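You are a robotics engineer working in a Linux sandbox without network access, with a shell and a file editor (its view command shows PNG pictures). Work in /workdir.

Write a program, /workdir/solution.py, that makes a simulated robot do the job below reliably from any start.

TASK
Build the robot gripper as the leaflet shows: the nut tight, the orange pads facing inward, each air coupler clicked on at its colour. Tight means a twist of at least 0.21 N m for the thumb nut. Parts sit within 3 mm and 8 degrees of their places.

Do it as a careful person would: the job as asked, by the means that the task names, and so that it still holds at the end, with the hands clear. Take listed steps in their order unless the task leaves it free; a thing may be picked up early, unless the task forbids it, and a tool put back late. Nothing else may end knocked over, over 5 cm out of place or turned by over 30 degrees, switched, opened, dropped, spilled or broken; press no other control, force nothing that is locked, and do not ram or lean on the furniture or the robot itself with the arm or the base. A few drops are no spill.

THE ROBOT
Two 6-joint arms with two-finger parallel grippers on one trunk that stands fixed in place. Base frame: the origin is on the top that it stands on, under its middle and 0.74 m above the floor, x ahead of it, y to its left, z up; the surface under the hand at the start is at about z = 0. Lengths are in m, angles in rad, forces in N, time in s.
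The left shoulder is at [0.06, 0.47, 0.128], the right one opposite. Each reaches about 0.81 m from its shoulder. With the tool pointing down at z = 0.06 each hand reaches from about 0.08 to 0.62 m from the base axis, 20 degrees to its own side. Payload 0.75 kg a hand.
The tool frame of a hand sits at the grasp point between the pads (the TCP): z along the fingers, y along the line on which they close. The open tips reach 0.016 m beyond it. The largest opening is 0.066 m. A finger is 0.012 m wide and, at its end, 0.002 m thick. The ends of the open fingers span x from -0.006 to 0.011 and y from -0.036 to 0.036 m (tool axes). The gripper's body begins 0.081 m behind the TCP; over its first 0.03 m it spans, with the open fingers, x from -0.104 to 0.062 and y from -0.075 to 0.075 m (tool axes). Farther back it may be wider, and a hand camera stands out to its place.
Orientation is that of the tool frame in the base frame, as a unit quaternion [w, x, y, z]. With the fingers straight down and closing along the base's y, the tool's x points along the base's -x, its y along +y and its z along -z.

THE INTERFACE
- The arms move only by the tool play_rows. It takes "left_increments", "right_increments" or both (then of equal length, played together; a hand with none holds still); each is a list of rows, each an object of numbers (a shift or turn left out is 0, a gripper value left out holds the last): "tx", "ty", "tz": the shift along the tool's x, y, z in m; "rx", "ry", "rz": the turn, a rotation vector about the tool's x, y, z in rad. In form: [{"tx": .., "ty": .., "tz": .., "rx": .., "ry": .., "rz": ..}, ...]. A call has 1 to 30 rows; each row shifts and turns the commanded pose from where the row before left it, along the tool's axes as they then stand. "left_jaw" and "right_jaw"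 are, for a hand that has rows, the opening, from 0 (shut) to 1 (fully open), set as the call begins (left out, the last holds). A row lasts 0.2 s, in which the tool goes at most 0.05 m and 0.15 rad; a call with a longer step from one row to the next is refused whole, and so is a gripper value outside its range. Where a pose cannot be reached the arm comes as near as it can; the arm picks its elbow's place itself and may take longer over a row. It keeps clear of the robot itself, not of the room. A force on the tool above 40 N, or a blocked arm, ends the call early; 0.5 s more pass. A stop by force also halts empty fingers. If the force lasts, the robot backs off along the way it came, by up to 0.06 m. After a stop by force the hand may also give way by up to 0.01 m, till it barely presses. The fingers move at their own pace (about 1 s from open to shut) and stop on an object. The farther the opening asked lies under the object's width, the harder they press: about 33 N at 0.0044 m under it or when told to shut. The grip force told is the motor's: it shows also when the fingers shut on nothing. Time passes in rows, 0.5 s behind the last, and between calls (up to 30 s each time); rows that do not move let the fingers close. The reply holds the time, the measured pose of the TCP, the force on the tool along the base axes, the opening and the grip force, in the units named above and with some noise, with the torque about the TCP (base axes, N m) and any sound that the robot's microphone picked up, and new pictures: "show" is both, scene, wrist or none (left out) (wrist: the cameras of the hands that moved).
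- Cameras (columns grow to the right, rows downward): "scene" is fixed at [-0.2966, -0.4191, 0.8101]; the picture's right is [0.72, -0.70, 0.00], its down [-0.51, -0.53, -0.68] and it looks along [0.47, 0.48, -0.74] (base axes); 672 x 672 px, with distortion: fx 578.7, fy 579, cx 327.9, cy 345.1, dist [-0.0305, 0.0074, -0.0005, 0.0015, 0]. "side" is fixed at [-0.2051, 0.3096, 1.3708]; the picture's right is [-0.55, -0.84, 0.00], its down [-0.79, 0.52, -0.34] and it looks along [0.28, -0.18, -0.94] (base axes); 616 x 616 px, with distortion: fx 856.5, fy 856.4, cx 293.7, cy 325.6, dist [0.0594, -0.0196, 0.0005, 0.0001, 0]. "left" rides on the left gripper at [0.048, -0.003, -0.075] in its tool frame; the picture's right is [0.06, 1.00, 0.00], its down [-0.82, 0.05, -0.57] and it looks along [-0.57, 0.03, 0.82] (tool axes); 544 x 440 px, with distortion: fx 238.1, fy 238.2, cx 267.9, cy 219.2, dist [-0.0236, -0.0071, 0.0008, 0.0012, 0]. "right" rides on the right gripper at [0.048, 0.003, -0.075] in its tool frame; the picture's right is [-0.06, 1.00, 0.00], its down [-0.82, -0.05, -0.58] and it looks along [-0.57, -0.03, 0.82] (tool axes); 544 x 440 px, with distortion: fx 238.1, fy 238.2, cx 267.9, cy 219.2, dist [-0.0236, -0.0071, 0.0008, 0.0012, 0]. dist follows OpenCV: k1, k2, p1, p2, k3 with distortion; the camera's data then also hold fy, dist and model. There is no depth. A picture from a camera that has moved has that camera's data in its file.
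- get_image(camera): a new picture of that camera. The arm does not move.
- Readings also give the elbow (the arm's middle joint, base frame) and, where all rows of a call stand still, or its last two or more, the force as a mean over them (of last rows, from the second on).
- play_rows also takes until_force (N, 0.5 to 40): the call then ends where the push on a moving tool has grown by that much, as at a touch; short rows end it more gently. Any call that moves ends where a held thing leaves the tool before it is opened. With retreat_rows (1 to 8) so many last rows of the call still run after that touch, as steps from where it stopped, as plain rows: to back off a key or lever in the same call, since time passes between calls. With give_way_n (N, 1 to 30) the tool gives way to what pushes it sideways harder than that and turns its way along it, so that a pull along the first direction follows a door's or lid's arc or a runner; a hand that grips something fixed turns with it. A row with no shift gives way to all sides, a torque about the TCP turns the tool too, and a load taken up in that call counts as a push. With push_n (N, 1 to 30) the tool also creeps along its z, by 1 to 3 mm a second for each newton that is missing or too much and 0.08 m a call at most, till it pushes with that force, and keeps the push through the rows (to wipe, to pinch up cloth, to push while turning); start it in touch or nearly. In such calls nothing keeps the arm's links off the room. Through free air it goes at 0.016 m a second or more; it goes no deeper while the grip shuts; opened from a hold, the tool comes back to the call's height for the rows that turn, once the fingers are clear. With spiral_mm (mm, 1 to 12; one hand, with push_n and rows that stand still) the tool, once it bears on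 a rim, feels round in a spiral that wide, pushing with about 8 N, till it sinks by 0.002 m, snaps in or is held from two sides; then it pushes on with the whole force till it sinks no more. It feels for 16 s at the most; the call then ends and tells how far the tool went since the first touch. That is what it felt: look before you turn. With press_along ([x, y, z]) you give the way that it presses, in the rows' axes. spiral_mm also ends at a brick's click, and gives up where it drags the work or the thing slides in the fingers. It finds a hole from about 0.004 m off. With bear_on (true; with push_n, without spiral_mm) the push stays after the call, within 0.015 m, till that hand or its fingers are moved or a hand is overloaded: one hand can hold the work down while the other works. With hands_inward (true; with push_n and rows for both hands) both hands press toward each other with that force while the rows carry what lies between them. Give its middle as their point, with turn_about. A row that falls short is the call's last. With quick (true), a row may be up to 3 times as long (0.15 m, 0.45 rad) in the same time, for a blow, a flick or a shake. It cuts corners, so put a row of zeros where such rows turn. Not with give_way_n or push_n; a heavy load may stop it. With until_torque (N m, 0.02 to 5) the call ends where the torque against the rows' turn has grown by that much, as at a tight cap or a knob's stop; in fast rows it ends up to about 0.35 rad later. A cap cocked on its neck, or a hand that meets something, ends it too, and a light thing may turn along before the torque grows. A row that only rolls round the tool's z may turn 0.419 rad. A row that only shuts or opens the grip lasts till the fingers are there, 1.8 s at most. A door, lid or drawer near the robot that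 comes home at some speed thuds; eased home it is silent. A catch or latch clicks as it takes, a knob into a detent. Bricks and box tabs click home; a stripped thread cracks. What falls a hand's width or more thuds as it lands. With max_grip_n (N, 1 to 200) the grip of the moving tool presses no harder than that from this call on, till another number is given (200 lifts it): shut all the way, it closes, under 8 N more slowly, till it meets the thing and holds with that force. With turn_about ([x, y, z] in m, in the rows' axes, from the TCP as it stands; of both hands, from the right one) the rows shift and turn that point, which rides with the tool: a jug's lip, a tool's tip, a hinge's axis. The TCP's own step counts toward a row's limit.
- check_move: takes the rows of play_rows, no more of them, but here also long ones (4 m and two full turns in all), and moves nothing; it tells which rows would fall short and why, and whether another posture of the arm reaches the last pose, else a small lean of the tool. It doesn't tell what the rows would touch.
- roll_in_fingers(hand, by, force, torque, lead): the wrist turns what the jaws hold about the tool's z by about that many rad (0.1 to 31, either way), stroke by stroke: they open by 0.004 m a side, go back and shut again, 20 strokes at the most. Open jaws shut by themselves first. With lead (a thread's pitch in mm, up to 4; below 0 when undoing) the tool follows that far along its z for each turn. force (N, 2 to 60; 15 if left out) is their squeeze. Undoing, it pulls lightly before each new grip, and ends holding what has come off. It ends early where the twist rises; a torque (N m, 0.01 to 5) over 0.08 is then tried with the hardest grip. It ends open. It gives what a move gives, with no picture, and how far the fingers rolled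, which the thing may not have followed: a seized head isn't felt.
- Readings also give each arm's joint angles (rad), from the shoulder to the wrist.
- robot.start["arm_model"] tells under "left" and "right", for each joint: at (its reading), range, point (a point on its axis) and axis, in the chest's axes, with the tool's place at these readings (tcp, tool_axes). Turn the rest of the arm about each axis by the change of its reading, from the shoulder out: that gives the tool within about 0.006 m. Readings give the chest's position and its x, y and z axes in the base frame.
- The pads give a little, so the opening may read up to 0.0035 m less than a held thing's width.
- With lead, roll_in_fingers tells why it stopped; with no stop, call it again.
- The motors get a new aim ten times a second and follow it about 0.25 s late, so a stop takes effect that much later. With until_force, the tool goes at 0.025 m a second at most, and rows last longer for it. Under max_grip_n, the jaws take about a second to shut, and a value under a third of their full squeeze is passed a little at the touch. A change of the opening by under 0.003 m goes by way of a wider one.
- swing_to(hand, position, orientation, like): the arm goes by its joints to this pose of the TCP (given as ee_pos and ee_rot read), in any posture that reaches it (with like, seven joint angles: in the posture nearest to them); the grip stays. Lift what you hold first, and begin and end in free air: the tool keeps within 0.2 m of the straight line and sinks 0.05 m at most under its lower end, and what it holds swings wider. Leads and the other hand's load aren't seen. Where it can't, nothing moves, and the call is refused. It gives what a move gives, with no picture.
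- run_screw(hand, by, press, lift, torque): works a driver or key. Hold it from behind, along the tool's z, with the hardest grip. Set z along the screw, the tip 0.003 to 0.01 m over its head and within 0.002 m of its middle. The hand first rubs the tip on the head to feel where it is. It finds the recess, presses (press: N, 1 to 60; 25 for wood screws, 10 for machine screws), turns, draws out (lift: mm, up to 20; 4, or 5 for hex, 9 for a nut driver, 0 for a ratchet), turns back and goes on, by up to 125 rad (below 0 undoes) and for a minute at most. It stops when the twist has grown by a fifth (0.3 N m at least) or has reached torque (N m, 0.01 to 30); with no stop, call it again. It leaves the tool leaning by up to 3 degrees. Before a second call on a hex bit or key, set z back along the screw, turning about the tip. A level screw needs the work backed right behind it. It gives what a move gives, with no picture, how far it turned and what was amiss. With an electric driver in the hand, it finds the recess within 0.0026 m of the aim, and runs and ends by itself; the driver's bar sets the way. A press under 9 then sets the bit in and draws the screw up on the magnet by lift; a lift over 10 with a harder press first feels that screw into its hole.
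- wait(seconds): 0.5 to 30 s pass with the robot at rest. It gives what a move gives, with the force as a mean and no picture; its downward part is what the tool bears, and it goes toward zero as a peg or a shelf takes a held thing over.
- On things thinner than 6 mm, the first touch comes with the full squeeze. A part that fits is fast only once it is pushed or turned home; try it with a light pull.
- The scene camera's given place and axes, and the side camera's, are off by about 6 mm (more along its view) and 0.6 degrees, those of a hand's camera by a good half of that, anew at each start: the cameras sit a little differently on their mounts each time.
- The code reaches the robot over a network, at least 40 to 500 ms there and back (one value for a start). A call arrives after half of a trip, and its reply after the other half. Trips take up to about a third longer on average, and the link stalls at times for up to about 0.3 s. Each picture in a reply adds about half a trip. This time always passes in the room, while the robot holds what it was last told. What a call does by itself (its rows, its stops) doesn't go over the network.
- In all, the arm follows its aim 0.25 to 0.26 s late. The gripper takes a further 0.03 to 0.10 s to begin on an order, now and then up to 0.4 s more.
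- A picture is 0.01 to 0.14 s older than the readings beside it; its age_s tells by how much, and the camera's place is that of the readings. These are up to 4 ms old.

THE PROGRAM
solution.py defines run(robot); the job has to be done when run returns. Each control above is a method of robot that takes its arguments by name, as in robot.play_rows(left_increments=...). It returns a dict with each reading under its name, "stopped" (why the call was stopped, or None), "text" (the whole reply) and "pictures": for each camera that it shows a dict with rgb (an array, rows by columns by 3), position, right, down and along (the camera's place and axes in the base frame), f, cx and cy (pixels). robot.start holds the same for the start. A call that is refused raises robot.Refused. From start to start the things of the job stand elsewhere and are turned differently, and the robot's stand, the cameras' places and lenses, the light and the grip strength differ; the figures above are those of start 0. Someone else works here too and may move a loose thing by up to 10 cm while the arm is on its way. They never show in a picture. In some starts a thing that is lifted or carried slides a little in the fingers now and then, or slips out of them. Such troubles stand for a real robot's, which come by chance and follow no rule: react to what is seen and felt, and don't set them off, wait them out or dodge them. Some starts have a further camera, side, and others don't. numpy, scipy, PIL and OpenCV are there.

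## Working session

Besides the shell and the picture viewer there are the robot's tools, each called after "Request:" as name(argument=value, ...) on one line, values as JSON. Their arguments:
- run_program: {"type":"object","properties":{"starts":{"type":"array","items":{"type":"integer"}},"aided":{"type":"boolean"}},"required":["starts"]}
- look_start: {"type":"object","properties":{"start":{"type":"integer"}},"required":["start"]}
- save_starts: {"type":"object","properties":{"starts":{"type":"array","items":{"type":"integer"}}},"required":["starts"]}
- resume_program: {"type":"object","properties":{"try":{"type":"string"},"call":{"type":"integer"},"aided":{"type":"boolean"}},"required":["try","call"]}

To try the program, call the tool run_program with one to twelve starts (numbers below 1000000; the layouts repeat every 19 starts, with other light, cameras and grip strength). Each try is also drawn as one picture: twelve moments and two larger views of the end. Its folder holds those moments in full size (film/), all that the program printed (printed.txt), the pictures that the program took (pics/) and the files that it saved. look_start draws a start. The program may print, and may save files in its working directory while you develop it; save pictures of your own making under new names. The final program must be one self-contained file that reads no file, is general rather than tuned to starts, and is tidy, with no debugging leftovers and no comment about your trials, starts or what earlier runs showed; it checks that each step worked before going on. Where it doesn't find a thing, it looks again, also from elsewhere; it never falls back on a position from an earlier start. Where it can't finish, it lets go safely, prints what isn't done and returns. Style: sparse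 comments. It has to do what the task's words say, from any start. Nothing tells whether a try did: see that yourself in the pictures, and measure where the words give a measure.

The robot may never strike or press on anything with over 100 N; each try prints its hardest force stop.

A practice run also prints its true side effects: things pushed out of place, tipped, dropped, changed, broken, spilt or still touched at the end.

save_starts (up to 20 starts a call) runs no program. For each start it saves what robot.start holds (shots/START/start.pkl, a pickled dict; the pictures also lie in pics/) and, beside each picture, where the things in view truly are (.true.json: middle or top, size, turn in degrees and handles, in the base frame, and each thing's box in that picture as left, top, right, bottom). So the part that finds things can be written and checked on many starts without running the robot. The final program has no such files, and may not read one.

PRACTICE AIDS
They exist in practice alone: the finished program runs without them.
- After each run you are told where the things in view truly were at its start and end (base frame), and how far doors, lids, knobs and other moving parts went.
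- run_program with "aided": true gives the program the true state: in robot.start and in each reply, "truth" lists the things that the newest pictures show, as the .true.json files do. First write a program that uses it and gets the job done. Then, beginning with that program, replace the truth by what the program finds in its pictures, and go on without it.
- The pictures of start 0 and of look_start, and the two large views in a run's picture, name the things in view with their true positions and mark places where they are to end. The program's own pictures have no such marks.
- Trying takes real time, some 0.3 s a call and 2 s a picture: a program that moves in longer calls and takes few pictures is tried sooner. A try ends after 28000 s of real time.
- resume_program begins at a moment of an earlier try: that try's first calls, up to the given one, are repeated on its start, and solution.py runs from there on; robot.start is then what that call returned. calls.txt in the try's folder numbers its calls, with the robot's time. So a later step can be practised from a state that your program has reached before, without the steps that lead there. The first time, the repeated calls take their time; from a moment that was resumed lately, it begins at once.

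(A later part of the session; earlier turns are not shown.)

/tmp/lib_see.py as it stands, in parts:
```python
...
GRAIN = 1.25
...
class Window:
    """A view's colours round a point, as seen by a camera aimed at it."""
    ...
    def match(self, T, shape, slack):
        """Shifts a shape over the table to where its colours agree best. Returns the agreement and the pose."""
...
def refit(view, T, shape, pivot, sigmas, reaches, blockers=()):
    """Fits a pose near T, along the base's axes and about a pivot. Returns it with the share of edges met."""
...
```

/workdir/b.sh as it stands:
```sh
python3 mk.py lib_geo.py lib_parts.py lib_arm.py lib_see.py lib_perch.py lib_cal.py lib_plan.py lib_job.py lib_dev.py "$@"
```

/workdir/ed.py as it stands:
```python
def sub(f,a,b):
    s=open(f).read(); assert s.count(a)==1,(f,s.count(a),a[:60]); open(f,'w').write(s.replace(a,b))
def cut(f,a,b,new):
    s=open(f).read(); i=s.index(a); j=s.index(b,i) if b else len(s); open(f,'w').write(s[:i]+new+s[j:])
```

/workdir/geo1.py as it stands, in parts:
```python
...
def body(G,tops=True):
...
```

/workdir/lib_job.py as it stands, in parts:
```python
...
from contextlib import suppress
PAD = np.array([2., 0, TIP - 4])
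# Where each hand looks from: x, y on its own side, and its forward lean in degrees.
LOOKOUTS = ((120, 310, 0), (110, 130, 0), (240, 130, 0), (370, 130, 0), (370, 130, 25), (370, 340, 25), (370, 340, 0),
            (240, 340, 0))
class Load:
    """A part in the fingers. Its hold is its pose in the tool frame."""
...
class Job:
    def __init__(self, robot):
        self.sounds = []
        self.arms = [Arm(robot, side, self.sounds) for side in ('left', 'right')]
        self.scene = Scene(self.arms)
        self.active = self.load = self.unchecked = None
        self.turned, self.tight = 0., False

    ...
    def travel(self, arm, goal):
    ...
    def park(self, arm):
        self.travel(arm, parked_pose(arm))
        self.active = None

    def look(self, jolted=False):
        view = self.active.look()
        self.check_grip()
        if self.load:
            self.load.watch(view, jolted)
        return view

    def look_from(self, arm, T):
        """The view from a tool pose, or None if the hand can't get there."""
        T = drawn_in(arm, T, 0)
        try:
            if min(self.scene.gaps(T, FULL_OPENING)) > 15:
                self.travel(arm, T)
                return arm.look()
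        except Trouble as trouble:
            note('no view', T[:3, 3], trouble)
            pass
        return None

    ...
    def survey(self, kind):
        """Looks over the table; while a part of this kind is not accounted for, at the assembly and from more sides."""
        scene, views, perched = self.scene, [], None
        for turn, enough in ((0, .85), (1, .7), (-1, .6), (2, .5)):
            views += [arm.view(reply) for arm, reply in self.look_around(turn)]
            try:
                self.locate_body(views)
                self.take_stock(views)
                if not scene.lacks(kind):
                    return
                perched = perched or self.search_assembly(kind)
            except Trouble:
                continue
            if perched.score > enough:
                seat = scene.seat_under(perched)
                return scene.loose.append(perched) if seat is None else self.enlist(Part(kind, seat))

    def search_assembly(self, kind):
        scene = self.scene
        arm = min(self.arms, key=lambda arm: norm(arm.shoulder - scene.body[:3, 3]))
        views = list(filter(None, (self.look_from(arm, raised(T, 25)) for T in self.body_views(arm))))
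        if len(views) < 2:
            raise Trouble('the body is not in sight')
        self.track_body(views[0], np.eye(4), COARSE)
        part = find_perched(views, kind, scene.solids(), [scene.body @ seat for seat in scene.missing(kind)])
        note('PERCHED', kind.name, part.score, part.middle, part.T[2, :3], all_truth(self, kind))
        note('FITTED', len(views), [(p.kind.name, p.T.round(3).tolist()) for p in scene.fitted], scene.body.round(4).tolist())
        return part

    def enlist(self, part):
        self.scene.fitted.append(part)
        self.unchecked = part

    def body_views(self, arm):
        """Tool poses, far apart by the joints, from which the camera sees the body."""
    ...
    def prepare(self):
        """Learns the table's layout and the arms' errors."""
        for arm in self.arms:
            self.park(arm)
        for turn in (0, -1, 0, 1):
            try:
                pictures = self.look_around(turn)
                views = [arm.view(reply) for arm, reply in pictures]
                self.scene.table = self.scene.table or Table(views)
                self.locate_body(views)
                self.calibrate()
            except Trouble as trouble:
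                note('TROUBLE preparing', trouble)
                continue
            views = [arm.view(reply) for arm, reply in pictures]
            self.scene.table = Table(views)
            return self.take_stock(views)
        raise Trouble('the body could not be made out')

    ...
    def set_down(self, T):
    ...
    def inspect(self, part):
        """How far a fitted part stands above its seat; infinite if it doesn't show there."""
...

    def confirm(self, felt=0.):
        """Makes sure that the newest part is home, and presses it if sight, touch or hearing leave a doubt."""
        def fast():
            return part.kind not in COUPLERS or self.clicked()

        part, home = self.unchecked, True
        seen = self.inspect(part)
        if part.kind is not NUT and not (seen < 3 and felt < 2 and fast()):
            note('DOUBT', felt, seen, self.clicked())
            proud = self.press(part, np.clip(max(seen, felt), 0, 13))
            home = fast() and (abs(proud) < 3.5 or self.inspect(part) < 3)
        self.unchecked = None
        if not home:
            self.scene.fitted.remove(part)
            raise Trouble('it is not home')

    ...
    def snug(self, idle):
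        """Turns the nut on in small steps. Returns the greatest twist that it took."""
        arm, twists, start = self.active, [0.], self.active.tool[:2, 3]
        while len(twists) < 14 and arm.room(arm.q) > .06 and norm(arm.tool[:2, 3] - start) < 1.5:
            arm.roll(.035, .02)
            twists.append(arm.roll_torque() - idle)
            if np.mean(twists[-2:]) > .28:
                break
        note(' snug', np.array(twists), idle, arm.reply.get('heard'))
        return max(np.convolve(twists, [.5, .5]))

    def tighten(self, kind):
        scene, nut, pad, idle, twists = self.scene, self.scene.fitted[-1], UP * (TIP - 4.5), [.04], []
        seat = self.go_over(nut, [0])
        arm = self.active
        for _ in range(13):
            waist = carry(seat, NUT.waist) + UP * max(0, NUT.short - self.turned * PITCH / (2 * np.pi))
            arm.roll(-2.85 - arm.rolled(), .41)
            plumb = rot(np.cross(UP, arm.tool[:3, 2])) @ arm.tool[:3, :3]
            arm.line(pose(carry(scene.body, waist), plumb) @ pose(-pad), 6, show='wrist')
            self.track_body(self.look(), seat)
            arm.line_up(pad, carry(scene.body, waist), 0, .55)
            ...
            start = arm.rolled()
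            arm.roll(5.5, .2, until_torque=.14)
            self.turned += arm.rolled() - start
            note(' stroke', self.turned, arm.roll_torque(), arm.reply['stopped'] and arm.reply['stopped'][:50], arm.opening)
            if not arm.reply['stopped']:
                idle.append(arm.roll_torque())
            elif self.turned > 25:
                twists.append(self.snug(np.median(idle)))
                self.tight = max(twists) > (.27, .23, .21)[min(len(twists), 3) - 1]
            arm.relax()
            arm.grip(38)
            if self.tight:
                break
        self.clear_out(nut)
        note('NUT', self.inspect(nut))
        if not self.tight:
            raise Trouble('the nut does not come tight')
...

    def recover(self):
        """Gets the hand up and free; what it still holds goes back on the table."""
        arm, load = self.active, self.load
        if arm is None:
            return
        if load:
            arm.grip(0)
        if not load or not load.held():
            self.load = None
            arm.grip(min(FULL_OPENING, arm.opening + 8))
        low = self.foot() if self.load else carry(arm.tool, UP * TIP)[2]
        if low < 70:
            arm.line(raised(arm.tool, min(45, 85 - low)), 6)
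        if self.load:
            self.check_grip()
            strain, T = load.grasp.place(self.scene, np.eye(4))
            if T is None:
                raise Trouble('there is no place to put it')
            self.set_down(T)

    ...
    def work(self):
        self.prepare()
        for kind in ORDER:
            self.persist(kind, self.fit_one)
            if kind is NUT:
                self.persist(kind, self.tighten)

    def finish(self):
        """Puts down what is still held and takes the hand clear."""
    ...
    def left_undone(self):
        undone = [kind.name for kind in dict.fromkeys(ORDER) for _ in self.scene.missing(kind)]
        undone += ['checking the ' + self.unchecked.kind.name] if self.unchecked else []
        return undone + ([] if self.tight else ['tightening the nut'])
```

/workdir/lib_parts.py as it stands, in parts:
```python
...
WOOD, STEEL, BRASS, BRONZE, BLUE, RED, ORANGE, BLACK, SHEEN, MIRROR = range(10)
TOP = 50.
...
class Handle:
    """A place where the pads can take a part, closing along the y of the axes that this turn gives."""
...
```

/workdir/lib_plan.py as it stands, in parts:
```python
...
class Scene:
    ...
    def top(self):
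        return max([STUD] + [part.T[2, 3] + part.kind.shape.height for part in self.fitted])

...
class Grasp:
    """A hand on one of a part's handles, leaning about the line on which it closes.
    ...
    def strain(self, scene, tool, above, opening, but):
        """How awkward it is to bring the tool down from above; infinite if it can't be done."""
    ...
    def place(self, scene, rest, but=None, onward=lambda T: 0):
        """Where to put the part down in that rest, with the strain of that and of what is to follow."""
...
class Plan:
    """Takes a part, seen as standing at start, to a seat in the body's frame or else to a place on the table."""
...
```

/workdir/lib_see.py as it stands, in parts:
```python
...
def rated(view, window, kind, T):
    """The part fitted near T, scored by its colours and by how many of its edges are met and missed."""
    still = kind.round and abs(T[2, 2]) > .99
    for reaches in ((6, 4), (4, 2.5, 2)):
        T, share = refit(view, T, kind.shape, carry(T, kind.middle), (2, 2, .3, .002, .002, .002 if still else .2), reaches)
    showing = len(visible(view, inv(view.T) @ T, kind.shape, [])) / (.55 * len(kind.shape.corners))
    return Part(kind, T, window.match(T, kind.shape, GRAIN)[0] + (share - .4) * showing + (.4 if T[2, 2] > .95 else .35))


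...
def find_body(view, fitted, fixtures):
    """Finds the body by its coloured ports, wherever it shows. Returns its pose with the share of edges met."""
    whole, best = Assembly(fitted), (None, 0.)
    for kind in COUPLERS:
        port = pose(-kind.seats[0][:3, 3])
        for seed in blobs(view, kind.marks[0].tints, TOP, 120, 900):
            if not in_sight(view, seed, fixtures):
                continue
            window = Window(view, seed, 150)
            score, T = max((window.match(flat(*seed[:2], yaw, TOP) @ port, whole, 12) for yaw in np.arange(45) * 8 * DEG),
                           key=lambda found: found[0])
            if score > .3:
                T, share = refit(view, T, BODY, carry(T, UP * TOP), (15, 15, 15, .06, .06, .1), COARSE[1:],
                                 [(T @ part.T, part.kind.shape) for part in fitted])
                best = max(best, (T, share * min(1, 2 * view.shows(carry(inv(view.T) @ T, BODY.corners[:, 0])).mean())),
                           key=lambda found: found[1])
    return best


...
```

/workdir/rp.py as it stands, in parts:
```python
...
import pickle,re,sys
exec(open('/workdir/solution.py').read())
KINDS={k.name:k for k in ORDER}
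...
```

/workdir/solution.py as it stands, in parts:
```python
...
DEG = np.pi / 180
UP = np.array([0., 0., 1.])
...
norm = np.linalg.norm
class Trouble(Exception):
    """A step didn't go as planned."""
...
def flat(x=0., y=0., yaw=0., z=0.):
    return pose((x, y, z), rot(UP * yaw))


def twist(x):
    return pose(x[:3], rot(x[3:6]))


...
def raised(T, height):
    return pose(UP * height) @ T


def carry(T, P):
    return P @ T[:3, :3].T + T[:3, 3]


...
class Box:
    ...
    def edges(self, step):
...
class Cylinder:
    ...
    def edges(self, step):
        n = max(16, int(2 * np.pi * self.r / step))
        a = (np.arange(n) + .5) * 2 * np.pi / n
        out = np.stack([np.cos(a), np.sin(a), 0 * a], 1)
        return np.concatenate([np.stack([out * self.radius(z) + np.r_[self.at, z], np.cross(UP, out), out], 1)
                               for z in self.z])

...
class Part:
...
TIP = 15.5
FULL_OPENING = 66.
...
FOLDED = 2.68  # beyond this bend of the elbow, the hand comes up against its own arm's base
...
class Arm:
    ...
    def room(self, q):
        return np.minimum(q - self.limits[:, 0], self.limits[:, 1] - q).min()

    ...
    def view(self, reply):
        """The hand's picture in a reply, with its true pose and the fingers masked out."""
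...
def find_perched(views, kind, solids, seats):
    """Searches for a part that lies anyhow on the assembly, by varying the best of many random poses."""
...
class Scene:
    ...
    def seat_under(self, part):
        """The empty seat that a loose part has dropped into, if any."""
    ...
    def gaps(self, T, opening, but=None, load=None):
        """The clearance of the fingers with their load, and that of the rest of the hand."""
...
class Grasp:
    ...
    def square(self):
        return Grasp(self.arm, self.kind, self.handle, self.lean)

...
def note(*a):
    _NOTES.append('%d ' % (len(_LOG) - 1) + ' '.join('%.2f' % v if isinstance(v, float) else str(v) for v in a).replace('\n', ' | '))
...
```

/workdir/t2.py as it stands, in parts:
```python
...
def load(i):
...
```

View /workdir/v/a.png

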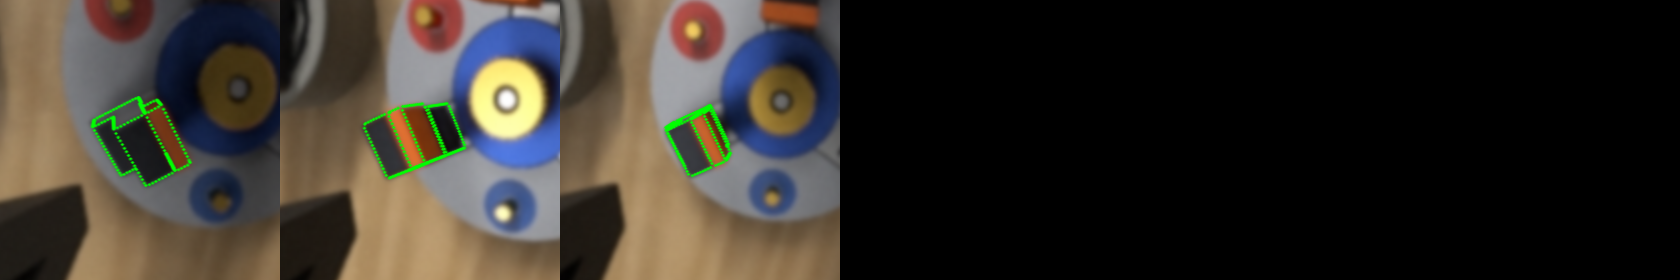

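```bash
cd /workdir; python3 - <<'E'
from ed import *
J='lib_job.py'
sub(J,"""            if perched.score > enough:
                seat = scene.seat_under(perched)
                return scene.loose.append(perched) if seat is None else self.enlist(Part(kind, seat))
""","""            seat = scene.seat_under(perched)
            if seat is not None and perched.score > enough - .3:
                return self.enlist(Part(kind, seat))
            if perched.score > enough:
                return scene.loose.append(perched)
""")
sub(J,"""        arm = min(self.arms, key=lambda arm: norm(arm.shoulder - scene.body[:3, 3]))
        views = list(filter(None, (self.look_from(arm, raised(T, 25)) for T in self.body_views(arm))))
""","""        views = [self.look_from(arm, raised(T, 25)) for arm in self.arms for T in self.body_views(arm)]
        views = [view for view in views if view]
""")
sub(J,"def confirm(self, felt=0.):","def confirm(self, felt=np.inf):")
sub(J,"home = fast() and (abs(proud) < 3.5 or self.inspect(part) < 3)","home = fast() and proud > -3.5 and (proud < 3.5 or self.inspect(part) < 3)")
E
cat > tail.py <<'E'
def run(robot):
    job = Job(robot)
    try:
        job.work()
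    except Trouble as trouble:
        print(f'Stopped, because {trouble}. Not done: {", ".join(job.left_undone())}.')
    finally:
        job.finish()
E
cat > fin.py <<'E'
"""final build"""
import re
HEAD='''"""Builds the pneumatic gripper. The hands' cameras find the parts by colour and by fitting their edges."""
from contextlib import suppress
from itertools import product

import cv2
import numpy as np
from scipy.spatial.transform import Rotation

'''
out=[]
for f in 'lib_geo lib_parts lib_arm lib_see lib_perch lib_cal lib_plan lib_job tail'.split():
    s=open(f+'.py').read()
    s=re.sub(r'(?m)^(from \S+ import .*|import .*)\n','',s)
    s=re.sub(r'(?m)^ *(note|show)\(.*\n','',s)
    out.append(s.strip('\n')+'\n')
s=HEAD+'\n\n'.join(out)
s=re.sub(r'except Trouble as trouble:\n(?! *print)','except Trouble:\n',s)
open('solution.py','w').write(s); compile(s,'solution.py','exec')
E
python3 fin.py; wc solution.py; grep -n -E 'note|show\(|truth|trouble' solution.py; awk 'length>120' solution.py | wc -l; python3 -m pyflakes solution.py; python3 -m pycodestyle --version; which ruff flake8 pylint
```

```text
 1862 11121 86996 solution.py
1799:        """Tries a step until it reports being done, with a new look round after each trouble."""
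1800:        troubles, fresh, self.scene.mishaps = 0, True, []
1810:                troubles, fresh = troubles + 1, False
1811:                if troubles > 7:
1859:    except Trouble as trouble:
1860:        print(f'Stopped, because {trouble}. Not done: {", ".join(job.left_undone())}.')
11
python3.13: No module named pyflakes
python3.13: No module named pycodestyle
which: no ruff in (/usr/local/sbin:/usr/local/bin:/usr/sbin:/usr/bin:/sbin:/bin)
which: no flake8 in (/usr/local/sbin:/usr/local/bin:/usr/sbin:/usr/bin:/sbin:/bin)
which: no pylint in (/usr/local/sbin:/usr/local/bin:/usr/sbin:/usr/bin:/sbin:/bin)
```

```bash
cd /workdir; grep -h ' snug' runs/01[56]*/notes.txt | cut -c1-130; awk 'length>120 {print NR": "$0}' solution.py | cut -c1-170; python3 - <<'E'
import ast,collections,re
s=open('/workdir/solution.py').read(); t=ast.parse(s)
words=collections.Counter(re.findall(r'\w+',s))
for n in ast.walk(t):
    if isinstance(n,(ast.FunctionDef,ast.ClassDef)) and words[n.name]<2: print('unused',n.name)
    if isinstance(n,ast.Attribute) and isinstance(n.ctx,ast.Store) and words[n.attr]<2: print('unused attr',n.attr)
    if isinstance(n,ast.FunctionDef):
        st={x.id for x in ast.walk(n) if isinstance(x,ast.Name) and isinstance(x.ctx,ast.Store)}|{a.arg for a in n.args.args}; ld={x.id for x in ast.walk(n) if isinstance(x,ast.Name) and isinstance(x.ctx,ast.Load)}
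        if st-ld-{'_','self'}: print(n.name,st-ld-{'_','self'})
for n in t.body:
    if isinstance(n,ast.Assign):
        for x in ast.walk(n.targets[0]):
            if isinstance(x,ast.Name) and words[x.id]<2: print('unused const',x.id)
E
```

```text
410  snug [ 0.    0.23  0.29  0.23  0.25  0.17 -0.02  0.09  0.16  0.2   0.22  0.26  0.32] 0.05 None
431  snug [ 0.    0.16  0.16  0.22  0.23  0.27  0.19  0.16 -0.05  0.11  0.25  0.18  0.13  0.15] 0.07 None
453  snug [ 0.    0.21  0.22  0.2   0.16  0.14  0.18  0.15  0.07  0.08  0.06 -0.01  0.05  0.17] 0.07 None
468  snug [0.   0.13 0.18 0.15 0.23 0.26 0.27 0.31] 0.06 None
391  snug [0.   0.24 0.25 0.31] 0.05 None
374  snug [0.   0.23 0.31 0.29] 0.04 None
313  snug [0.   0.2  0.29 0.28] 0.05 None
646  snug [ 0.    0.07 -0.03  0.03  0.12  0.17  0.18  0.17  0.22  0.28  0.22  0.29  0.36] 0.07 None
351  snug [0.   0.2  0.28 0.37] 0.04 None
501  snug [0.   0.15 0.24 0.16 0.25 0.26 0.27 0.32] 0.06 None
384  snug [0.   0.25 0.26 0.31] 0.05 None
371  snug [0.   0.09 0.11 0.11 0.17 0.16 0.17 0.2  0.22 0.24 0.24 0.26 0.32] 0.05 None
339  snug [0.   0.2  0.26 0.29 0.33] 0.05 None
507  snug [0.   0.23 0.32 0.25] 0.07 None
584  snug [0.   0.1  0.07 0.12 0.1  0.16 0.12 0.21 0.17 0.22 0.24 0.28 0.23 0.26] 0.05 None
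608  snug [ 0.   -0.05 -0.04  0.02  0.23] 0.05 None
664  snug [0.   0.15 0.25 0.31] 0.04 None
720  snug [0.   0.16 0.23 0.25 0.25 0.24 0.3  0.25 0.23 0.26 0.22 0.11 0.13 0.17] 0.05 None
831  snug [0.   0.08 0.08 0.09 0.11 0.19 0.17 0.19 0.17 0.16 0.23 0.27 0.14 0.26] 0.07 None
850  snug [ 0.    0.16  0.2   0.28  0.25  0.25  0.23  0.2   0.22 -0.07  0.08] 0.07 None
1027  snug [0.   0.15 0.12 0.13 0.19 0.15 0.2  0.26 0.28 0.25 0.36] 0.05 None
416  snug [0.   0.21 0.19 0.2  0.18 0.06 0.16 0.26 0.29 0.29] 0.05 None
362:         self.handles = [Handle(waist, UP * 90 * i, widths[i % len(widths)], i % 2 * .5) for i in range(0, 4, 1 + self.round)]
751:         tints = np.select([(shape.tints <= BRONZE) & ~level, (shape.tints == BLACK) & level], [MIRROR, SHEEN], shape.tints)
786:         T, share = refit(view, T, kind.shape, carry(T, kind.middle), (2, 2, .3, .002, .002, .002 if still else .2), reaches)
788:     return Part(kind, T, window.match(T, kind.shape, GRAIN)[0] + (share - .4) * showing + (.4 if T[2, 2] > .95 else .35))
865:             score, T = max((window.match(flat(*seed[:2], yaw, TOP) @ port, whole, 12) for yaw in np.arange(45) * 8 * DEG),
955:         layers = [np.minimum((layer + .3 * (sum(layers) - layer)) * 2 - 1, 1 - .7 * alike) * (view.covered == 0) for layer in layers]
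1106:         return [S for S in kind.seats if all(p.kind is not kind or norm(p.T[:2, 3] - S[:2, 3]) > 10 for p in self.fitted)]
1174:         return (max(0, stretch - .93) * 25 + max(0, .35 - arm.room(q)) * 6 + max(0, q[2] + .2 - FOLDED) * 5 + mishaps * 1.5
1192:         return self.strain(scene, tool, raised(tool, scene.top() + 14 - seat[2, 3] - self.kind.short), self.width + 4, but)
1549:             plan = min((planner(self.arms, self.scene, part) for part in among), key=lambda plan: plan.cost, default=Plan())
1728:         grasps = [Grasp(arm, kind, handle, lean) for arm, handle, lean in product(self.arms, kind.upright_handles, leans)]
unused run
tighten {'kind'}
recover {'strain'}
```

```bash
cd /workdir; python3 - <<'E'
from ed import *
J='lib_job.py'; P='lib_plan.py'; S='lib_see.py'; C='lib_perch.py'; K='lib_parts.py'
sub(K,"""        self.handles = [Handle(waist, UP * 90 * i, widths[i % len(widths)], i % 2 * .5) for i in range(0, 4, 1 + self.round)]
""","""        quarters = range(0, 4, 2 if self.round else 1)
        self.handles = [Handle(waist, UP * 90 * i, widths[i % 2], i % 2 * .5) for i in quarters]
""")
sub(S,"""        tints = np.select([(shape.tints <= BRONZE) & ~level, (shape.tints == BLACK) & level], [MIRROR, SHEEN], shape.tints)
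""","""        metal, black = shape.tints <= BRONZE, shape.tints == BLACK
        tints = np.select([metal & ~level, black & level], [MIRROR, SHEEN], shape.tints)
""")
sub(S,"""    still = kind.round and abs(T[2, 2]) > .99
    for reaches in ((6, 4), (4, 2.5, 2)):
        T, share = refit(view, T, kind.shape, carry(T, kind.middle), (2, 2, .3, .002, .002, .002 if still else .2), reaches)
""","""    sigmas = (2, 2, .3, .002, .002, .002 if kind.round and abs(T[2, 2]) > .99 else .2)
    for reaches in ((6, 4), (4, 2.5, 2)):
        T, share = refit(view, T, kind.shape, carry(T, kind.middle), sigmas, reaches)
""")
sub(S,"""    return Part(kind, T, window.match(T, kind.shape, GRAIN)[0] + (share - .4) * showing + (.4 if T[2, 2] > .95 else .35))
""","""    agreement = window.match(T, kind.shape, GRAIN)[0]
    return Part(kind, T, agreement + (share - .4) * showing + (.4 if T[2, 2] > .95 else .35))
""")
sub(S,"""            window = Window(view, seed, 150)
            score, T = max((window.match(flat(*seed[:2], yaw, TOP) @ port, whole, 12) for yaw in np.arange(45) * 8 * DEG),
""","""            window, yaws = Window(view, seed, 150), np.arange(0, 360, 8) * DEG
            score, T = max((window.match(flat(*seed[:2], yaw, TOP) @ port, whole, 12) for yaw in yaws),
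""")
sub(C,"""        layers = [np.minimum((layer + .3 * (sum(layers) - layer)) * 2 - 1, 1 - .7 * alike) * (view.covered == 0) for layer in layers]
        self.colours = np.dstack(layers + layers[:1]).astype(np.float32)
""","""        layers = [np.minimum(1.4 * layer + .6 * sum(layers) - 1, 1 - .7 * alike) for layer in layers]
        self.colours = (np.dstack(layers + layers[:1]) * (view.covered == 0)[..., None]).astype(np.float32)
""")
sub(P,"""        return [S for S in kind.seats if all(p.kind is not kind or norm(p.T[:2, 3] - S[:2, 3]) > 10 for p in self.fitted)]
""","""        taken = [part.T[:2, 3] for part in self.fitted if part.kind is kind]
        return [seat for seat in kind.seats if all(norm(p - seat[:2, 3]) > 10 for p in taken)]
""")
sub(P,"""        return (max(0, stretch - .93) * 25 + max(0, .35 - arm.room(q)) * 6 + max(0, q[2] + .2 - FOLDED) * 5 + mishaps * 1.5
                + max(0, 3 - tips) * .8 + max(0, 8 - tips) * .1 + max(0, 25 - housing) * .1)
""","""        posture = max(0, stretch - .93) * 25 + max(0, .35 - arm.room(q)) * 6 + max(0, q[2] + .2 - FOLDED) * 5
        closeness = max(0, 3 - tips) * .8 + max(0, 8 - tips) * .1 + max(0, 25 - housing) * .1
        return posture + closeness + mishaps * 1.5
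""")
sub(P,"""        return self.strain(scene, tool, raised(tool, scene.top() + 14 - seat[2, 3] - self.kind.short), self.width + 4, but)
""","""        above = raised(tool, scene.top() + 14 - seat[2, 3] - self.kind.short)
        return self.strain(scene, tool, above, self.width + 4, but)
""")
sub(J,"""            plan = min((planner(self.arms, self.scene, part) for part in among), key=lambda plan: plan.cost, default=Plan())
""","""            plans = [planner(self.arms, self.scene, part) for part in among]
            plan = min(plans, key=lambda plan: plan.cost, default=Plan())
""")
sub(J,"""        grasps = [Grasp(arm, kind, handle, lean) for arm, handle, lean in product(self.arms, kind.upright_handles, leans)]
""","""        grasps = [Grasp(arm, kind, handle, lean)
                  for arm, handle, lean in product(self.arms, kind.upright_handles, leans)]
""")
sub(J,"strain, T = load.grasp.place(","_, T = load.grasp.place(")
sub(J,"""        for arm in self.arms:
            self.park(arm)
        for turn in (0, -1, 0, 1):
            try:
""","""        for turn in (0, -1, 0, 1):
            try:
                for arm in self.arms:
                    self.park(arm)
""")
s=open(J).read(); a=s.index("    def tighten(self"); b=s.index("    def recover(self")
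t=s[a:b].replace('NUT.','kind.').replace("    def tighten(self, kind):\n","    def tighten(self, kind):\n        \"\"\"Runs the nut down stroke by stroke, then turns it on until it has taken enough twist.\"\"\"\n")
t=t.replace("self.tight = max(twists) > (.27, .23, .21)[min(len(twists), 3) - 1]","self.twist = max(twists)\n                self.tight = self.twist > TIGHT + (.06, .02, 0)[min(len(twists), 3) - 1]")
s=s[:a]+t+s[b:]
s=s.replace("self.turned, self.tight = 0., False","self.turned, self.twist, self.tight = 0., 0., False")
s=s.replace("PAD = np.array([2., 0, TIP - 4])\n","PAD = np.array([2., 0, TIP - 4])\nTIGHT = .21  # N m\n")
s=s.replace("if np.mean(twists[-2:]) > .28:","if np.mean(twists[-2:]) > TIGHT + .07:")
open(J,'w').write(s)
open('tail.py','w').write('''def run(robot):
    job = Job(robot)
    try:
        job.work()
        print(f'The gripper is built; the nut took {job.twist:.2f} N m.')
    except Trouble as trouble:
        print(f'Stopped, because {trouble}. Not done: {", ".join(job.left_undone())}.')
    finally:
        job.finish()
''')
E
sh b.sh; python3 t2.py 9 14; python3 fin.py; awk 'length>120 {print NR": "$0}' solution.py | cut -c1-170; sed -n '1372,1870p' solution.py
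```

```text
9 [(73, 1), (73, 1)] l3.7 l3.0 l0.5 l0.5 l0.5 l1.1 l0.1 l0.1 r1.9/12 l2.4/12 r2.6/12 l1.4 r0.2/12->(255,-50) l3.0 4s
14 [(73, 1), (73, 1)] r4.0/-12 r3.0 l5.4/-12 l0.3/-12->(280,0) r0.6 l2.4/24->(280,0) r1.9 r4.3/24 l4.2/-24 r0.0 r0.1 r1.0 r2.3 r1.3 r3.1 4s
            if found > share + .05:
                self.first = self.anchor = self.hold = hold
        view.cover(carry(inv(self.arm.mount) @ self.hold, self.kind.shape.skin))


class Job:
    def __init__(self, robot):
        self.sounds = []
        self.arms = [Arm(robot, side, self.sounds) for side in ('left', 'right')]
        self.scene = Scene(self.arms)
        self.active = self.load = self.unchecked = None
        self.turned, self.twist, self.tight = 0., 0., False

    def clicked(self):
        return any('click' in sound or 'snap' in sound for sound in self.sounds)

    def check_grip(self):
        if self.load and not self.load.held():
            raise Trouble('it slipped out of the fingers')

    def travel(self, arm, goal):
        if self.active not in (None, arm):
            self.park(self.active)
        self.active = arm
        load = self.load and carry(self.load.hold, self.load.kind.shape.corners[::12, 0])
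        for q in route(arm, self.scene, goal, load):
            if np.abs(q - arm.q).max() > 0.01 or not arm.synced:
                arm.swing(q)
                self.check_grip()

    def park(self, arm):
        self.travel(arm, parked_pose(arm))
        self.active = None

    def look(self, jolted=False):
        view = self.active.look()
        self.check_grip()
        if self.load:
            self.load.watch(view, jolted)
        return view

    def look_from(self, arm, T):
        """The view from a tool pose, or None if the hand can't get there."""
        T = drawn_in(arm, T, 0)
        try:
            if min(self.scene.gaps(T, FULL_OPENING)) > 15:
                self.travel(arm, T)
                return arm.look()
        except Trouble:
            pass
        return None

    def look_around(self, turn):
        """Each hand's pictures of its side of the table, with its camera turned outward by so many quarters."""
        pictures = []
        for arm in self.arms[::-1] if self.active is self.arms[1] else self.arms:
            arm.grip(FULL_OPENING)
            side = np.sign(arm.shoulder[1])
            for x, y, lean in LOOKOUTS:
                R = rot([0, -lean * DEG, 0]) @ rot(UP * side * turn * np.pi / 2) @ DOWN
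                if self.look_from(arm, pose((x, y * side, 240), R)):
                    pictures.append((arm, arm.reply))
        return pictures

    def locate_body(self, views):
        T, share = max((find_body(view, self.scene.fitted, self.scene.fixtures()) for view in views),
                       key=lambda found: found[1], default=(None, 0))
        if share < .45:
            raise Trouble('the body is not in sight')
        self.scene.body = levelled(T, UP * TOP)

    def take_stock(self, views, near=None):
        """Lists the loose parts from the views: all of them, or those round a part that was known before."""
        def wanted(seed):
            return (seed[0] > 0 and (near is None or norm(seed - near.middle) < 70)
                    and all(norm(seed - part.middle) > 16 for part in sure))

        def credible(part):
            return part.score > 1.1 + .1 * sum(norm(T[:2, 3] - part.middle[:2]) < 45 for T in scene.mishaps)

        scene, sure = self.scene, []
        found = [] if near is None else [find_again(view, near) for view in views]
        kept = [] if near is None else [part for part in scene.loose if part is not near]
        for toppled in (False, True):
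            for kind in dict.fromkeys(ORDER):
                if sum(part.kind is kind for part in sure) < len(scene.missing(kind)):
                    rests = kind.rests[1:] if toppled else kind.rests[:1]
                    found += spot(views, kind, rests, wanted, scene.assembly() + scene.fixtures())
            scene.loose = []
            for part in sorted(found, key=lambda part: -part.score) + kept:
                if (credible(part) and not any(map(part.overlaps, scene.loose))
                        and sum(other.kind is part.kind for other in scene.loose) < len(scene.missing(part.kind))):
                    scene.loose.append(part)
            sure = [part for part in scene.loose if part.score > 1.45]

    def survey(self, kind):
        """Looks over the table; while a part of this kind is not accounted for, at the assembly and from more sides."""
        scene, views, perched = self.scene, [], None
        for turn, enough in ((0, .85), (1, .7), (-1, .6), (2, .5)):
            views += [arm.view(reply) for arm, reply in self.look_around(turn)]
            try:
                self.locate_body(views)
                self.take_stock(views)
                if not scene.lacks(kind):
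                    return
                perched = perched or self.search_assembly(kind)
            except Trouble:
                continue
            seat = scene.seat_under(perched)
            if seat is not None and perched.score > enough - .3:
                return self.enlist(Part(kind, seat))
            if perched.score > enough:
                return scene.loose.append(perched)

    def search_assembly(self, kind):
        scene = self.scene
        views = [self.look_from(arm, raised(T, 25)) for arm in self.arms for T in self.body_views(arm)]
        views = [view for view in views if view]
        if len(views) < 2:
            raise Trouble('the body is not in sight')
        self.track_body(views[0], np.eye(4), COARSE)
        part = find_perched(views, kind, scene.solids(), [scene.body @ seat for seat in scene.missing(kind)])
        return part

    def enlist(self, part):
        self.scene.fitted.append(part)
        self.unchecked = part

    def body_views(self, arm):
        """Tool poses, far apart by the joints, from which the camera sees the body."""
        centre, options = self.scene.body[:3, 3] + UP * TOP, []
        out = centre - arm.shoulder
        facing = rot(UP * np.arctan2(out[1], out[0]))
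        for lean, side, roll in product((-10, 5, 20, 35), (-15, 0, 15), (-130, -65, 0, 65, 130)):
            R = facing @ rot([side * DEG, -lean * DEG, 0]) @ rot(UP * roll * DEG) @ DOWN
            T = pose(centre - R @ [10, 0, 95], R)
            q = arm.solve(T) if arm.stretch(T) < 0.97 else None
            if q is not None and arm.room(q) > 0.2 and min(self.scene.gaps(T, FULL_OPENING)) > 35:
                options.append((np.r_[q[:3] * 2, R[:, 2] * 3, q[5] * .5], T))
        if not options:
            return []
        middle = np.mean([key for key, _ in options], 0)
        chosen = [min(options, key=lambda o: norm(o[0] - middle))]
        while len(chosen) < min(6, len(options)):
            chosen.append(max(options, key=lambda o: min(norm(o[0] - key) for key, _ in chosen)))
        return [raised(chosen[0][1], 30)] + [T for _, T in sorted(chosen[1:], key=lambda o: o[0][-1])]

    def calibrate(self):
        scene, known = self.scene, Calibration(self.arms, self.scene.body)
        for arm in self.arms[::-1]:
            for i, T in enumerate(self.body_views(arm)):
                view = self.look_from(arm, T)
                if view:
                    known.of_fingers += sight_fingers(arm, view) if i < 3 else []
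                    known.of_body += (sight_body(arm, view, scene.body)
                                      or sight_body(arm, view, find_body(view, [], scene.fixtures())[0]))
                    scene.body = known.solve() if known.of_body else scene.body
        if len(known.of_body) < 6 or known.error > 1.5:
            raise Trouble('the sightings of the body do not agree')

    def prepare(self):
        """Learns the table's layout and the arms' errors."""
        for turn in (0, -1, 0, 1):
            try:
                for arm in self.arms:
                    self.park(arm)
                pictures = self.look_around(turn)
                views = [arm.view(reply) for arm, reply in pictures]
                self.scene.table = self.scene.table or Table(views)
                self.locate_body(views)
                self.calibrate()
            except Trouble:
                continue
            views = [arm.view(reply) for arm, reply in pictures]
            self.scene.table = Table(views)
            return self.take_stock(views)
        raise Trouble('the body could not be made out')

    def choose(self, kind):
        parts = [part for part in self.scene.loose if part.kind is kind]
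        parts = [part for part in parts if part.perched] or parts
        if not parts:
            raise Trouble('it is not in sight')
        for planner, among in ((plan_fit, [part for part in parts if part.upright]), (plan_shift, parts)):
            plans = [planner(self.arms, self.scene, part) for part in among]
            plan = min(plans, key=lambda plan: plan.cost, default=Plan())
            if plan.grasp:
                return plan
        raise Trouble('no hand can get at it')

    def pick(self, plan):
        scene, grasp, old = self.scene, plan.grasp, plan.part
        arm, kind = grasp.arm, grasp.kind
        arm.grip(grasp.opening)
        self.travel(arm, grasp.hover(plan.start))
        if not old.perched:
            self.take_stock([arm.look()], old)
        near = [part for part in scene.loose if part.kind is kind and norm(part.middle - old.middle) < 70]
        if not near:
            raise Trouble('it is no longer there')
        part = min(near, key=lambda part: norm(part.middle - old.middle))
        T = min(spins(kind, part.T), key=lambda T: norm(T[:3, :3] - plan.start[:3, :3]))
        if (norm(part.middle - old.middle) > 15 or norm(T[:3, :3] - plan.start[:3, :3]) > .5
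                or grasp.pick_strain(scene, part, T) == np.inf):
            return False
        arm.line(grasp.poised(T), 8, show='wrist')
        still = kind.round and abs(T[2, 2]) > .95
        sigmas = (2, 2, 1, .04, .04, .04) if part.perched else (4, 4, .7, .003, .003, .003 if still else .1)
        S, share = refit(arm.look(), T, kind.shape, carry(T, kind.waist), sigmas, MEDIUM, scene.solids(part))
        if share < 0.35:
            raise Trouble('it is no longer there')
        goal = S @ inv(grasp.hold)
        arm.line(goal, 8)
        arm.line_up(PAD, carry(goal, PAD), 0, 0.8)
        arm.relax()
        arm.grip(0, show='wrist')
        if not grasp.width - 4.5 < arm.opening < grasp.width + 2:
            raise Trouble('the grasp missed')
        scene.loose.remove(part)
        self.load, self.sounds[:] = Load(grasp.square(), S), []
        self.look()
        arm.line(raised(arm.tool, 20), 8, show='wrist')
        self.look()
        return True

    def set_down(self, T):
        load, arm = self.load, self.active
        self.travel(arm, raised(T, 40) @ inv(load.hold))
        self.look()
        tool = T @ inv(load.hold)
        arm.line(raised(tool, 6), 8)
        arm.line_up(PAD, carry(tool, PAD), 4, 1.5)
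        arm.dip(PAD, 8)
        self.check_grip()
        arm.relax()
        self.load = None
        arm.grip(load.grasp.opening)
        arm.line(load.grasp.poised(T), 8)
        arm.line(load.grasp.hover(T), 8, show='wrist')
        self.take_stock([arm.look()], Part(load.kind, T))

    def track_body(self, view, seat, reaches=MEDIUM):
        """Keeps the body's pose true to the view, above all at a seat. Returns how far that seat has moved."""
        scene, pivot = self.scene, np.r_[seat[:2, 3], TOP]
        before = carry(scene.body, pivot)
        for search in (False, True):
            if search:
                self.locate_body([view])
            T, share = refit(view, scene.body, BODY, carry(scene.body, pivot), (3, 3, 1, .003, .003, .03), reaches,
                             scene.assembly()[1:])
            if share > 0.5:
                scene.body = levelled(T, pivot)
                return norm(carry(scene.body, pivot) - before)
        raise Trouble('the body is not in sight')

    def over(self, seat, height):
        """The tool pose that has the load in line with the seat, its foot at that height."""
        return self.scene.body @ raised(seat, height - seat[2, 3]) @ inv(self.load.hold)

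    def foot(self):
        return (self.active.tool @ self.load.hold)[2, 3]

    def enter(self, seat):
        """Brings the load over its seat and sets it a little way in."""
        arm, gate = self.active, self.load.kind.gate
        for _ in range(3):
            self.travel(arm, self.over(seat, self.scene.top() + 14))
            if self.track_body(self.look(), seat, COARSE[1:]) < 6:
                break
        if self.load.grasp.seat_strain(self.scene, seat) == np.inf:
            raise Trouble('this hand cannot reach the seat')
        for attempt in range(3):
            for height in [gate + 15] * int(self.foot() > gate + 25) + [gate + 6]:
                arm.line(self.over(seat, height), 5, show='wrist')
                self.track_body(self.look(), seat)
            point = self.load.hold[:3, 3]
            arm.line_up(point, carry(self.over(seat, gate), point), 4, 0.35)
            arm.dip(point, self.foot() - gate + 7)
            self.check_grip()
            if self.foot() > gate - 2.5 and attempt:
                arm.feel()
            if self.foot() < gate - 2.5:
                return
            arm.line(self.over(seat, gate + 10), 4, show='wrist')
            self.track_body(self.look(jolted=True), seat, COARSE[1:])
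        raise Trouble('it does not go in')

    def push(self, seat):
        """Takes the load the rest of the way down."""
        arm, kind = self.active, self.load.kind
        floor, stalls = seat[2, 3] + kind.short, 0
        while self.foot() > floor + (1.5 if stalls == 0 else 4) and stalls < 3:
            if stalls:
                arm.feel()
            before = self.foot()
            arm.line(self.over(seat, max(before - 9, floor - 4)), 2.5, touching=True)
            self.check_grip()
            stalls += before - self.foot() < 1.5
        for depth in (7, 11, 15) if kind in COUPLERS else (7,) if kind is PISTON else ():
            if not self.clicked():
                arm.line(self.over(seat, floor - depth), 2, touching=True)

    def clear_out(self, part):
        arm = self.active
        top = max(TOP, part.T[2, 3] + part.kind.short + part.kind.shape.height)
        arm.line(raised(arm.tool, top + 12 - carry(arm.tool, UP * TIP)[2]), 5)
        arm.grip(45, show='wrist')

    def inspect(self, part):
        """How far a fitted part stands above its seat; infinite if it doesn't show there."""
        scene, view = self.scene, self.look()
        self.track_body(view, part.T)
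        T = scene.body @ part.T
        others = [(S, shape) for S, shape in scene.assembly() if norm(S - T) > 1]
        S, share = max((refit(view, raised(T, h), part.kind.shape, T[:3, 3], (.6, .6, 4, .02, .02, .01), MEDIUM, others)
                        for h in (0, 7)), key=lambda found: found[1] - .015 * abs(found[0][2, 3] - T[2, 3]))
        return S[2, 3] - T[2, 3] if share > .3 else np.inf

    def press(self, part, proud):
        """Presses a part home with the fingertips. Returns how far it stays above its seat."""
        arm, kind = self.active, part.kind
        top = carry(self.scene.body @ part.T, np.r_[kind.waist[:2], kind.shape.height])
        tip = np.array([2., 0, TIP])
        arm.grip(max(0, kind.widths[0] - 7.5))
        arm.line_up(tip, top, proud + 5, .5)
        arm.dip(tip, proud + 5 + (14 if kind in COUPLERS else 8))
        proud = carry(arm.tool, tip)[2] - top[2]
        self.clear_out(part)
        return proud

    def confirm(self, felt=np.inf):
        """Makes sure that the newest part is home, and presses it if sight, touch or hearing leave a doubt."""
        def fast():
            return part.kind not in COUPLERS or self.clicked()

        part, home = self.unchecked, True
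        seen = self.inspect(part)
        if part.kind is not NUT and not (seen < 3 and felt < 2 and fast()):
            proud = self.press(part, np.clip(max(seen, felt), 0, 13))
            home = fast() and proud > -3.5 and (proud < 3.5 or self.inspect(part) < 3)
        self.unchecked = None
        if not home:
            self.scene.fitted.remove(part)
            raise Trouble('it is not home')

    def insert(self, seat):
        arm, load = self.active, self.load
        self.enter(seat)
        self.push(seat)
        felt = self.foot() - seat[2, 3] - load.kind.short
        arm.relax()
        self.load = None
        self.enlist(Part(load.kind, seat))
        arm.grip(load.width + (3.5 if load.kind is PISTON else 6))
        self.clear_out(self.unchecked)
        self.confirm(felt)

    def go_over(self, part, leans):
        """Brings the handier hand over a fitted part. Returns its seat, turned to suit that hand."""
        def cost(option):
            grasp, seat = option
            return grasp.seat_strain(scene, seat) + abs(grasp.lean) * 8 - (grasp.arm is self.active) * .5

        scene, kind = self.scene, part.kind
        grasps = [Grasp(arm, kind, handle, lean)
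                  for arm, handle, lean in product(self.arms, kind.upright_handles, leans)]
        grasp, seat = min(product(grasps, spins(kind, part.T)[::3]), key=cost)
        grasp.arm.grip(grasp.width + 10)
        self.travel(grasp.arm, scene.body @ raised(seat, kind.short + 40) @ inv(grasp.hold))
        self.track_body(self.look(), seat, COARSE[1:])
        return seat

    def snug(self, idle):
        """Turns the nut on in small steps. Returns the greatest twist that it took."""
        arm, twists, start = self.active, [0.], self.active.tool[:2, 3]
        while len(twists) < 14 and arm.room(arm.q) > .06 and norm(arm.tool[:2, 3] - start) < 1.5:
            arm.roll(.035, .02)
            twists.append(arm.roll_torque() - idle)
            if np.mean(twists[-2:]) > TIGHT + .07:
                break
        return max(np.convolve(twists, [.5, .5]))

    def tighten(self, kind):
        """Runs the nut down stroke by stroke, then turns it on until it has taken enough twist."""
        scene, nut, pad, idle, twists = self.scene, self.scene.fitted[-1], UP * (TIP - 4.5), [.04], []
        seat = self.go_over(nut, [0])
        arm = self.active
        for _ in range(13):
            waist = carry(seat, kind.waist) + UP * max(0, kind.short - self.turned * PITCH / (2 * np.pi))
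            arm.roll(-2.85 - arm.rolled(), .41)
            plumb = rot(np.cross(UP, arm.tool[:3, 2])) @ arm.tool[:3, :3]
            arm.line(pose(carry(scene.body, waist), plumb) @ pose(-pad), 6, show='wrist')
            self.track_body(self.look(), seat)
            arm.line_up(pad, carry(scene.body, waist), 0, .55)
            arm.relax()
            arm.grip(0)
            if not kind.widths[0] - 4.5 < arm.opening < kind.widths[0] + 2:
                raise Trouble('the nut is not between the fingers')
            arm.dip(pad, 2)
            start = arm.rolled()
            arm.roll(5.5, .2, until_torque=.14)
            self.turned += arm.rolled() - start
            if not arm.reply['stopped']:
                idle.append(arm.roll_torque())
            elif self.turned > 25:
                twists.append(self.snug(np.median(idle)))
                self.twist = max(twists)
                self.tight = self.twist > TIGHT + (.06, .02, 0)[min(len(twists), 3) - 1]
            arm.relax()
            arm.grip(38)
            if self.tight:
                break
        self.clear_out(nut)
        if not self.tight:
            raise Trouble('the nut does not come tight')
        return True

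    def recover(self):
        """Gets the hand up and free; what it still holds goes back on the table."""
        arm, load = self.active, self.load
        if arm is None:
            return
        if load:
            arm.grip(0)
        if not load or not load.held():
            self.load = None
            arm.grip(min(FULL_OPENING, arm.opening + 8))
        low = self.foot() if self.load else carry(arm.tool, UP * TIP)[2]
        if low < 70:
            arm.line(raised(arm.tool, min(45, 85 - low)), 6)
        if self.load:
            self.check_grip()
            _, T = load.grasp.place(self.scene, np.eye(4))
            if T is None:
                raise Trouble('there is no place to put it')
            self.set_down(T)

    def persist(self, kind, step):
        """Tries a step until it reports being done, with a new look round after each trouble."""
        troubles, fresh, self.scene.mishaps = 0, True, []
        for _ in range(20):
            try:
                if not fresh:
                    self.recover()
                    self.survey(kind)
                    fresh = True
                if step(kind):
                    return
            except Trouble:
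                troubles, fresh = troubles + 1, False
                if troubles > 7:
                    raise
                self.scene.mishaps += [self.active.tool] if self.active else []
        raise Trouble('it keeps going wrong')

    def fit_one(self, kind):
        if self.unchecked:
            self.go_over(self.unchecked, LEANS)
            self.clear_out(self.unchecked)
            self.confirm()
            return True
        plan = self.choose(kind)
        if self.pick(plan):
            if plan.seat is None:
                self.set_down(plan.place)
            else:
                self.insert(plan.seat)
                return True
        return False

    def work(self):
        self.prepare()
        for kind in ORDER:
            self.persist(kind, self.fit_one)
            if kind is NUT:
                self.persist(kind, self.tighten)

    def finish(self):
        """Puts down what is still held and takes the hand clear."""
        for _ in range(3):
            with suppress(Trouble):
                self.recover()
            with suppress(Trouble):
                if self.active:
                    self.travel(self.active, parked_pose(self.active))
                if not self.load:
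                    return

    def left_undone(self):
        undone = [kind.name for kind in dict.fromkeys(ORDER) for _ in self.scene.missing(kind)]
        undone += ['checking the ' + self.unchecked.kind.name] if self.unchecked else []
        return undone + ([] if self.tight else ['tightening the nut'])


def run(robot):
    job = Job(robot)
    try:
        job.work()
        print(f'The gripper is built; the nut took {job.twist:.2f} N m.')
```

```bash
cd /workdir; python3 - <<'E'
from ed import *
J='lib_job.py'
sub(J,"""        try:
            if min(self.scene.gaps(T, FULL_OPENING)) > 15:
                self.travel(arm, T)
                return arm.look()
        except Trouble as trouble:
            note('no view', T[:3, 3], trouble)
            pass
        return None
""","""        with suppress(Trouble):
            if min(self.scene.gaps(T, FULL_OPENING)) > 15:
                self.travel(arm, T)
                return arm.look()
        return None
""")
sub(J,"""            _, T = load.grasp.place(self.scene, np.eye(4))
            if T is None:
                raise Trouble('there is no place to put it')
            self.set_down(T)
""","""            for rest in load.kind.rests:
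                _, T = load.grasp.place(self.scene, rest)
                if T is not None:
                    return self.set_down(T)
            raise Trouble('there is no place to put it')
""")
sub(J,"        self.load, self.sounds[:] = Load(grasp.square(), S), []\n","        self.sounds.clear()\n        self.load = Load(grasp.square(), S)\n")
s=open('fin.py').read()
s=s.replace("open('solution.py','w')","s=re.sub(r'part = (find_perched.*)\\n +return part\\n',r'return \\1\\n',s)\nopen('solution.py','w')")
open('fin.py','w').write(s)
E
python3 fin.py; grep -n 'find_perched' solution.py; head -16 solution.py; grep -n '#' solution.py; cp solution.py final_a.py
```

```text
980:def find_perched(views, kind, solids, seats):
1491:        return find_perched(views, kind, scene.solids(), [scene.body @ seat for seat in scene.missing(kind)])
"""Builds the pneumatic gripper. The hands' cameras find the parts by colour and by fitting their edges."""
from contextlib import suppress
from itertools import product

import cv2
import numpy as np
from scipy.spatial.transform import Rotation

# Lengths are in mm and angles in rad, except where the robot is addressed.
DEG = np.pi / 180
UP = np.array([0., 0., 1.])
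DOWN = np.diag([-1., 1., -1.])
inv = np.linalg.inv
norm = np.linalg.norm


9:# Lengths are in mm and angles in rad, except where the robot is addressed.
420:STRAIGHT = .36  # the elbow's reading with the arm stretched out
421:FOLDED = 2.68  # beyond this bend of the elbow, the hand comes up against its own arm's base
423:# Outline of one finger as the hand's camera sees it: tool x, depth behind the pad, tool z.
681:# Mean and spread of ln(R/G), ln(B/G) and ln(G) for each colour, measured against the table top.
1336:TIGHT = .21  # N m
1337:# Where each hand looks from: x, y on its own side, and its forward lean in degrees.
```

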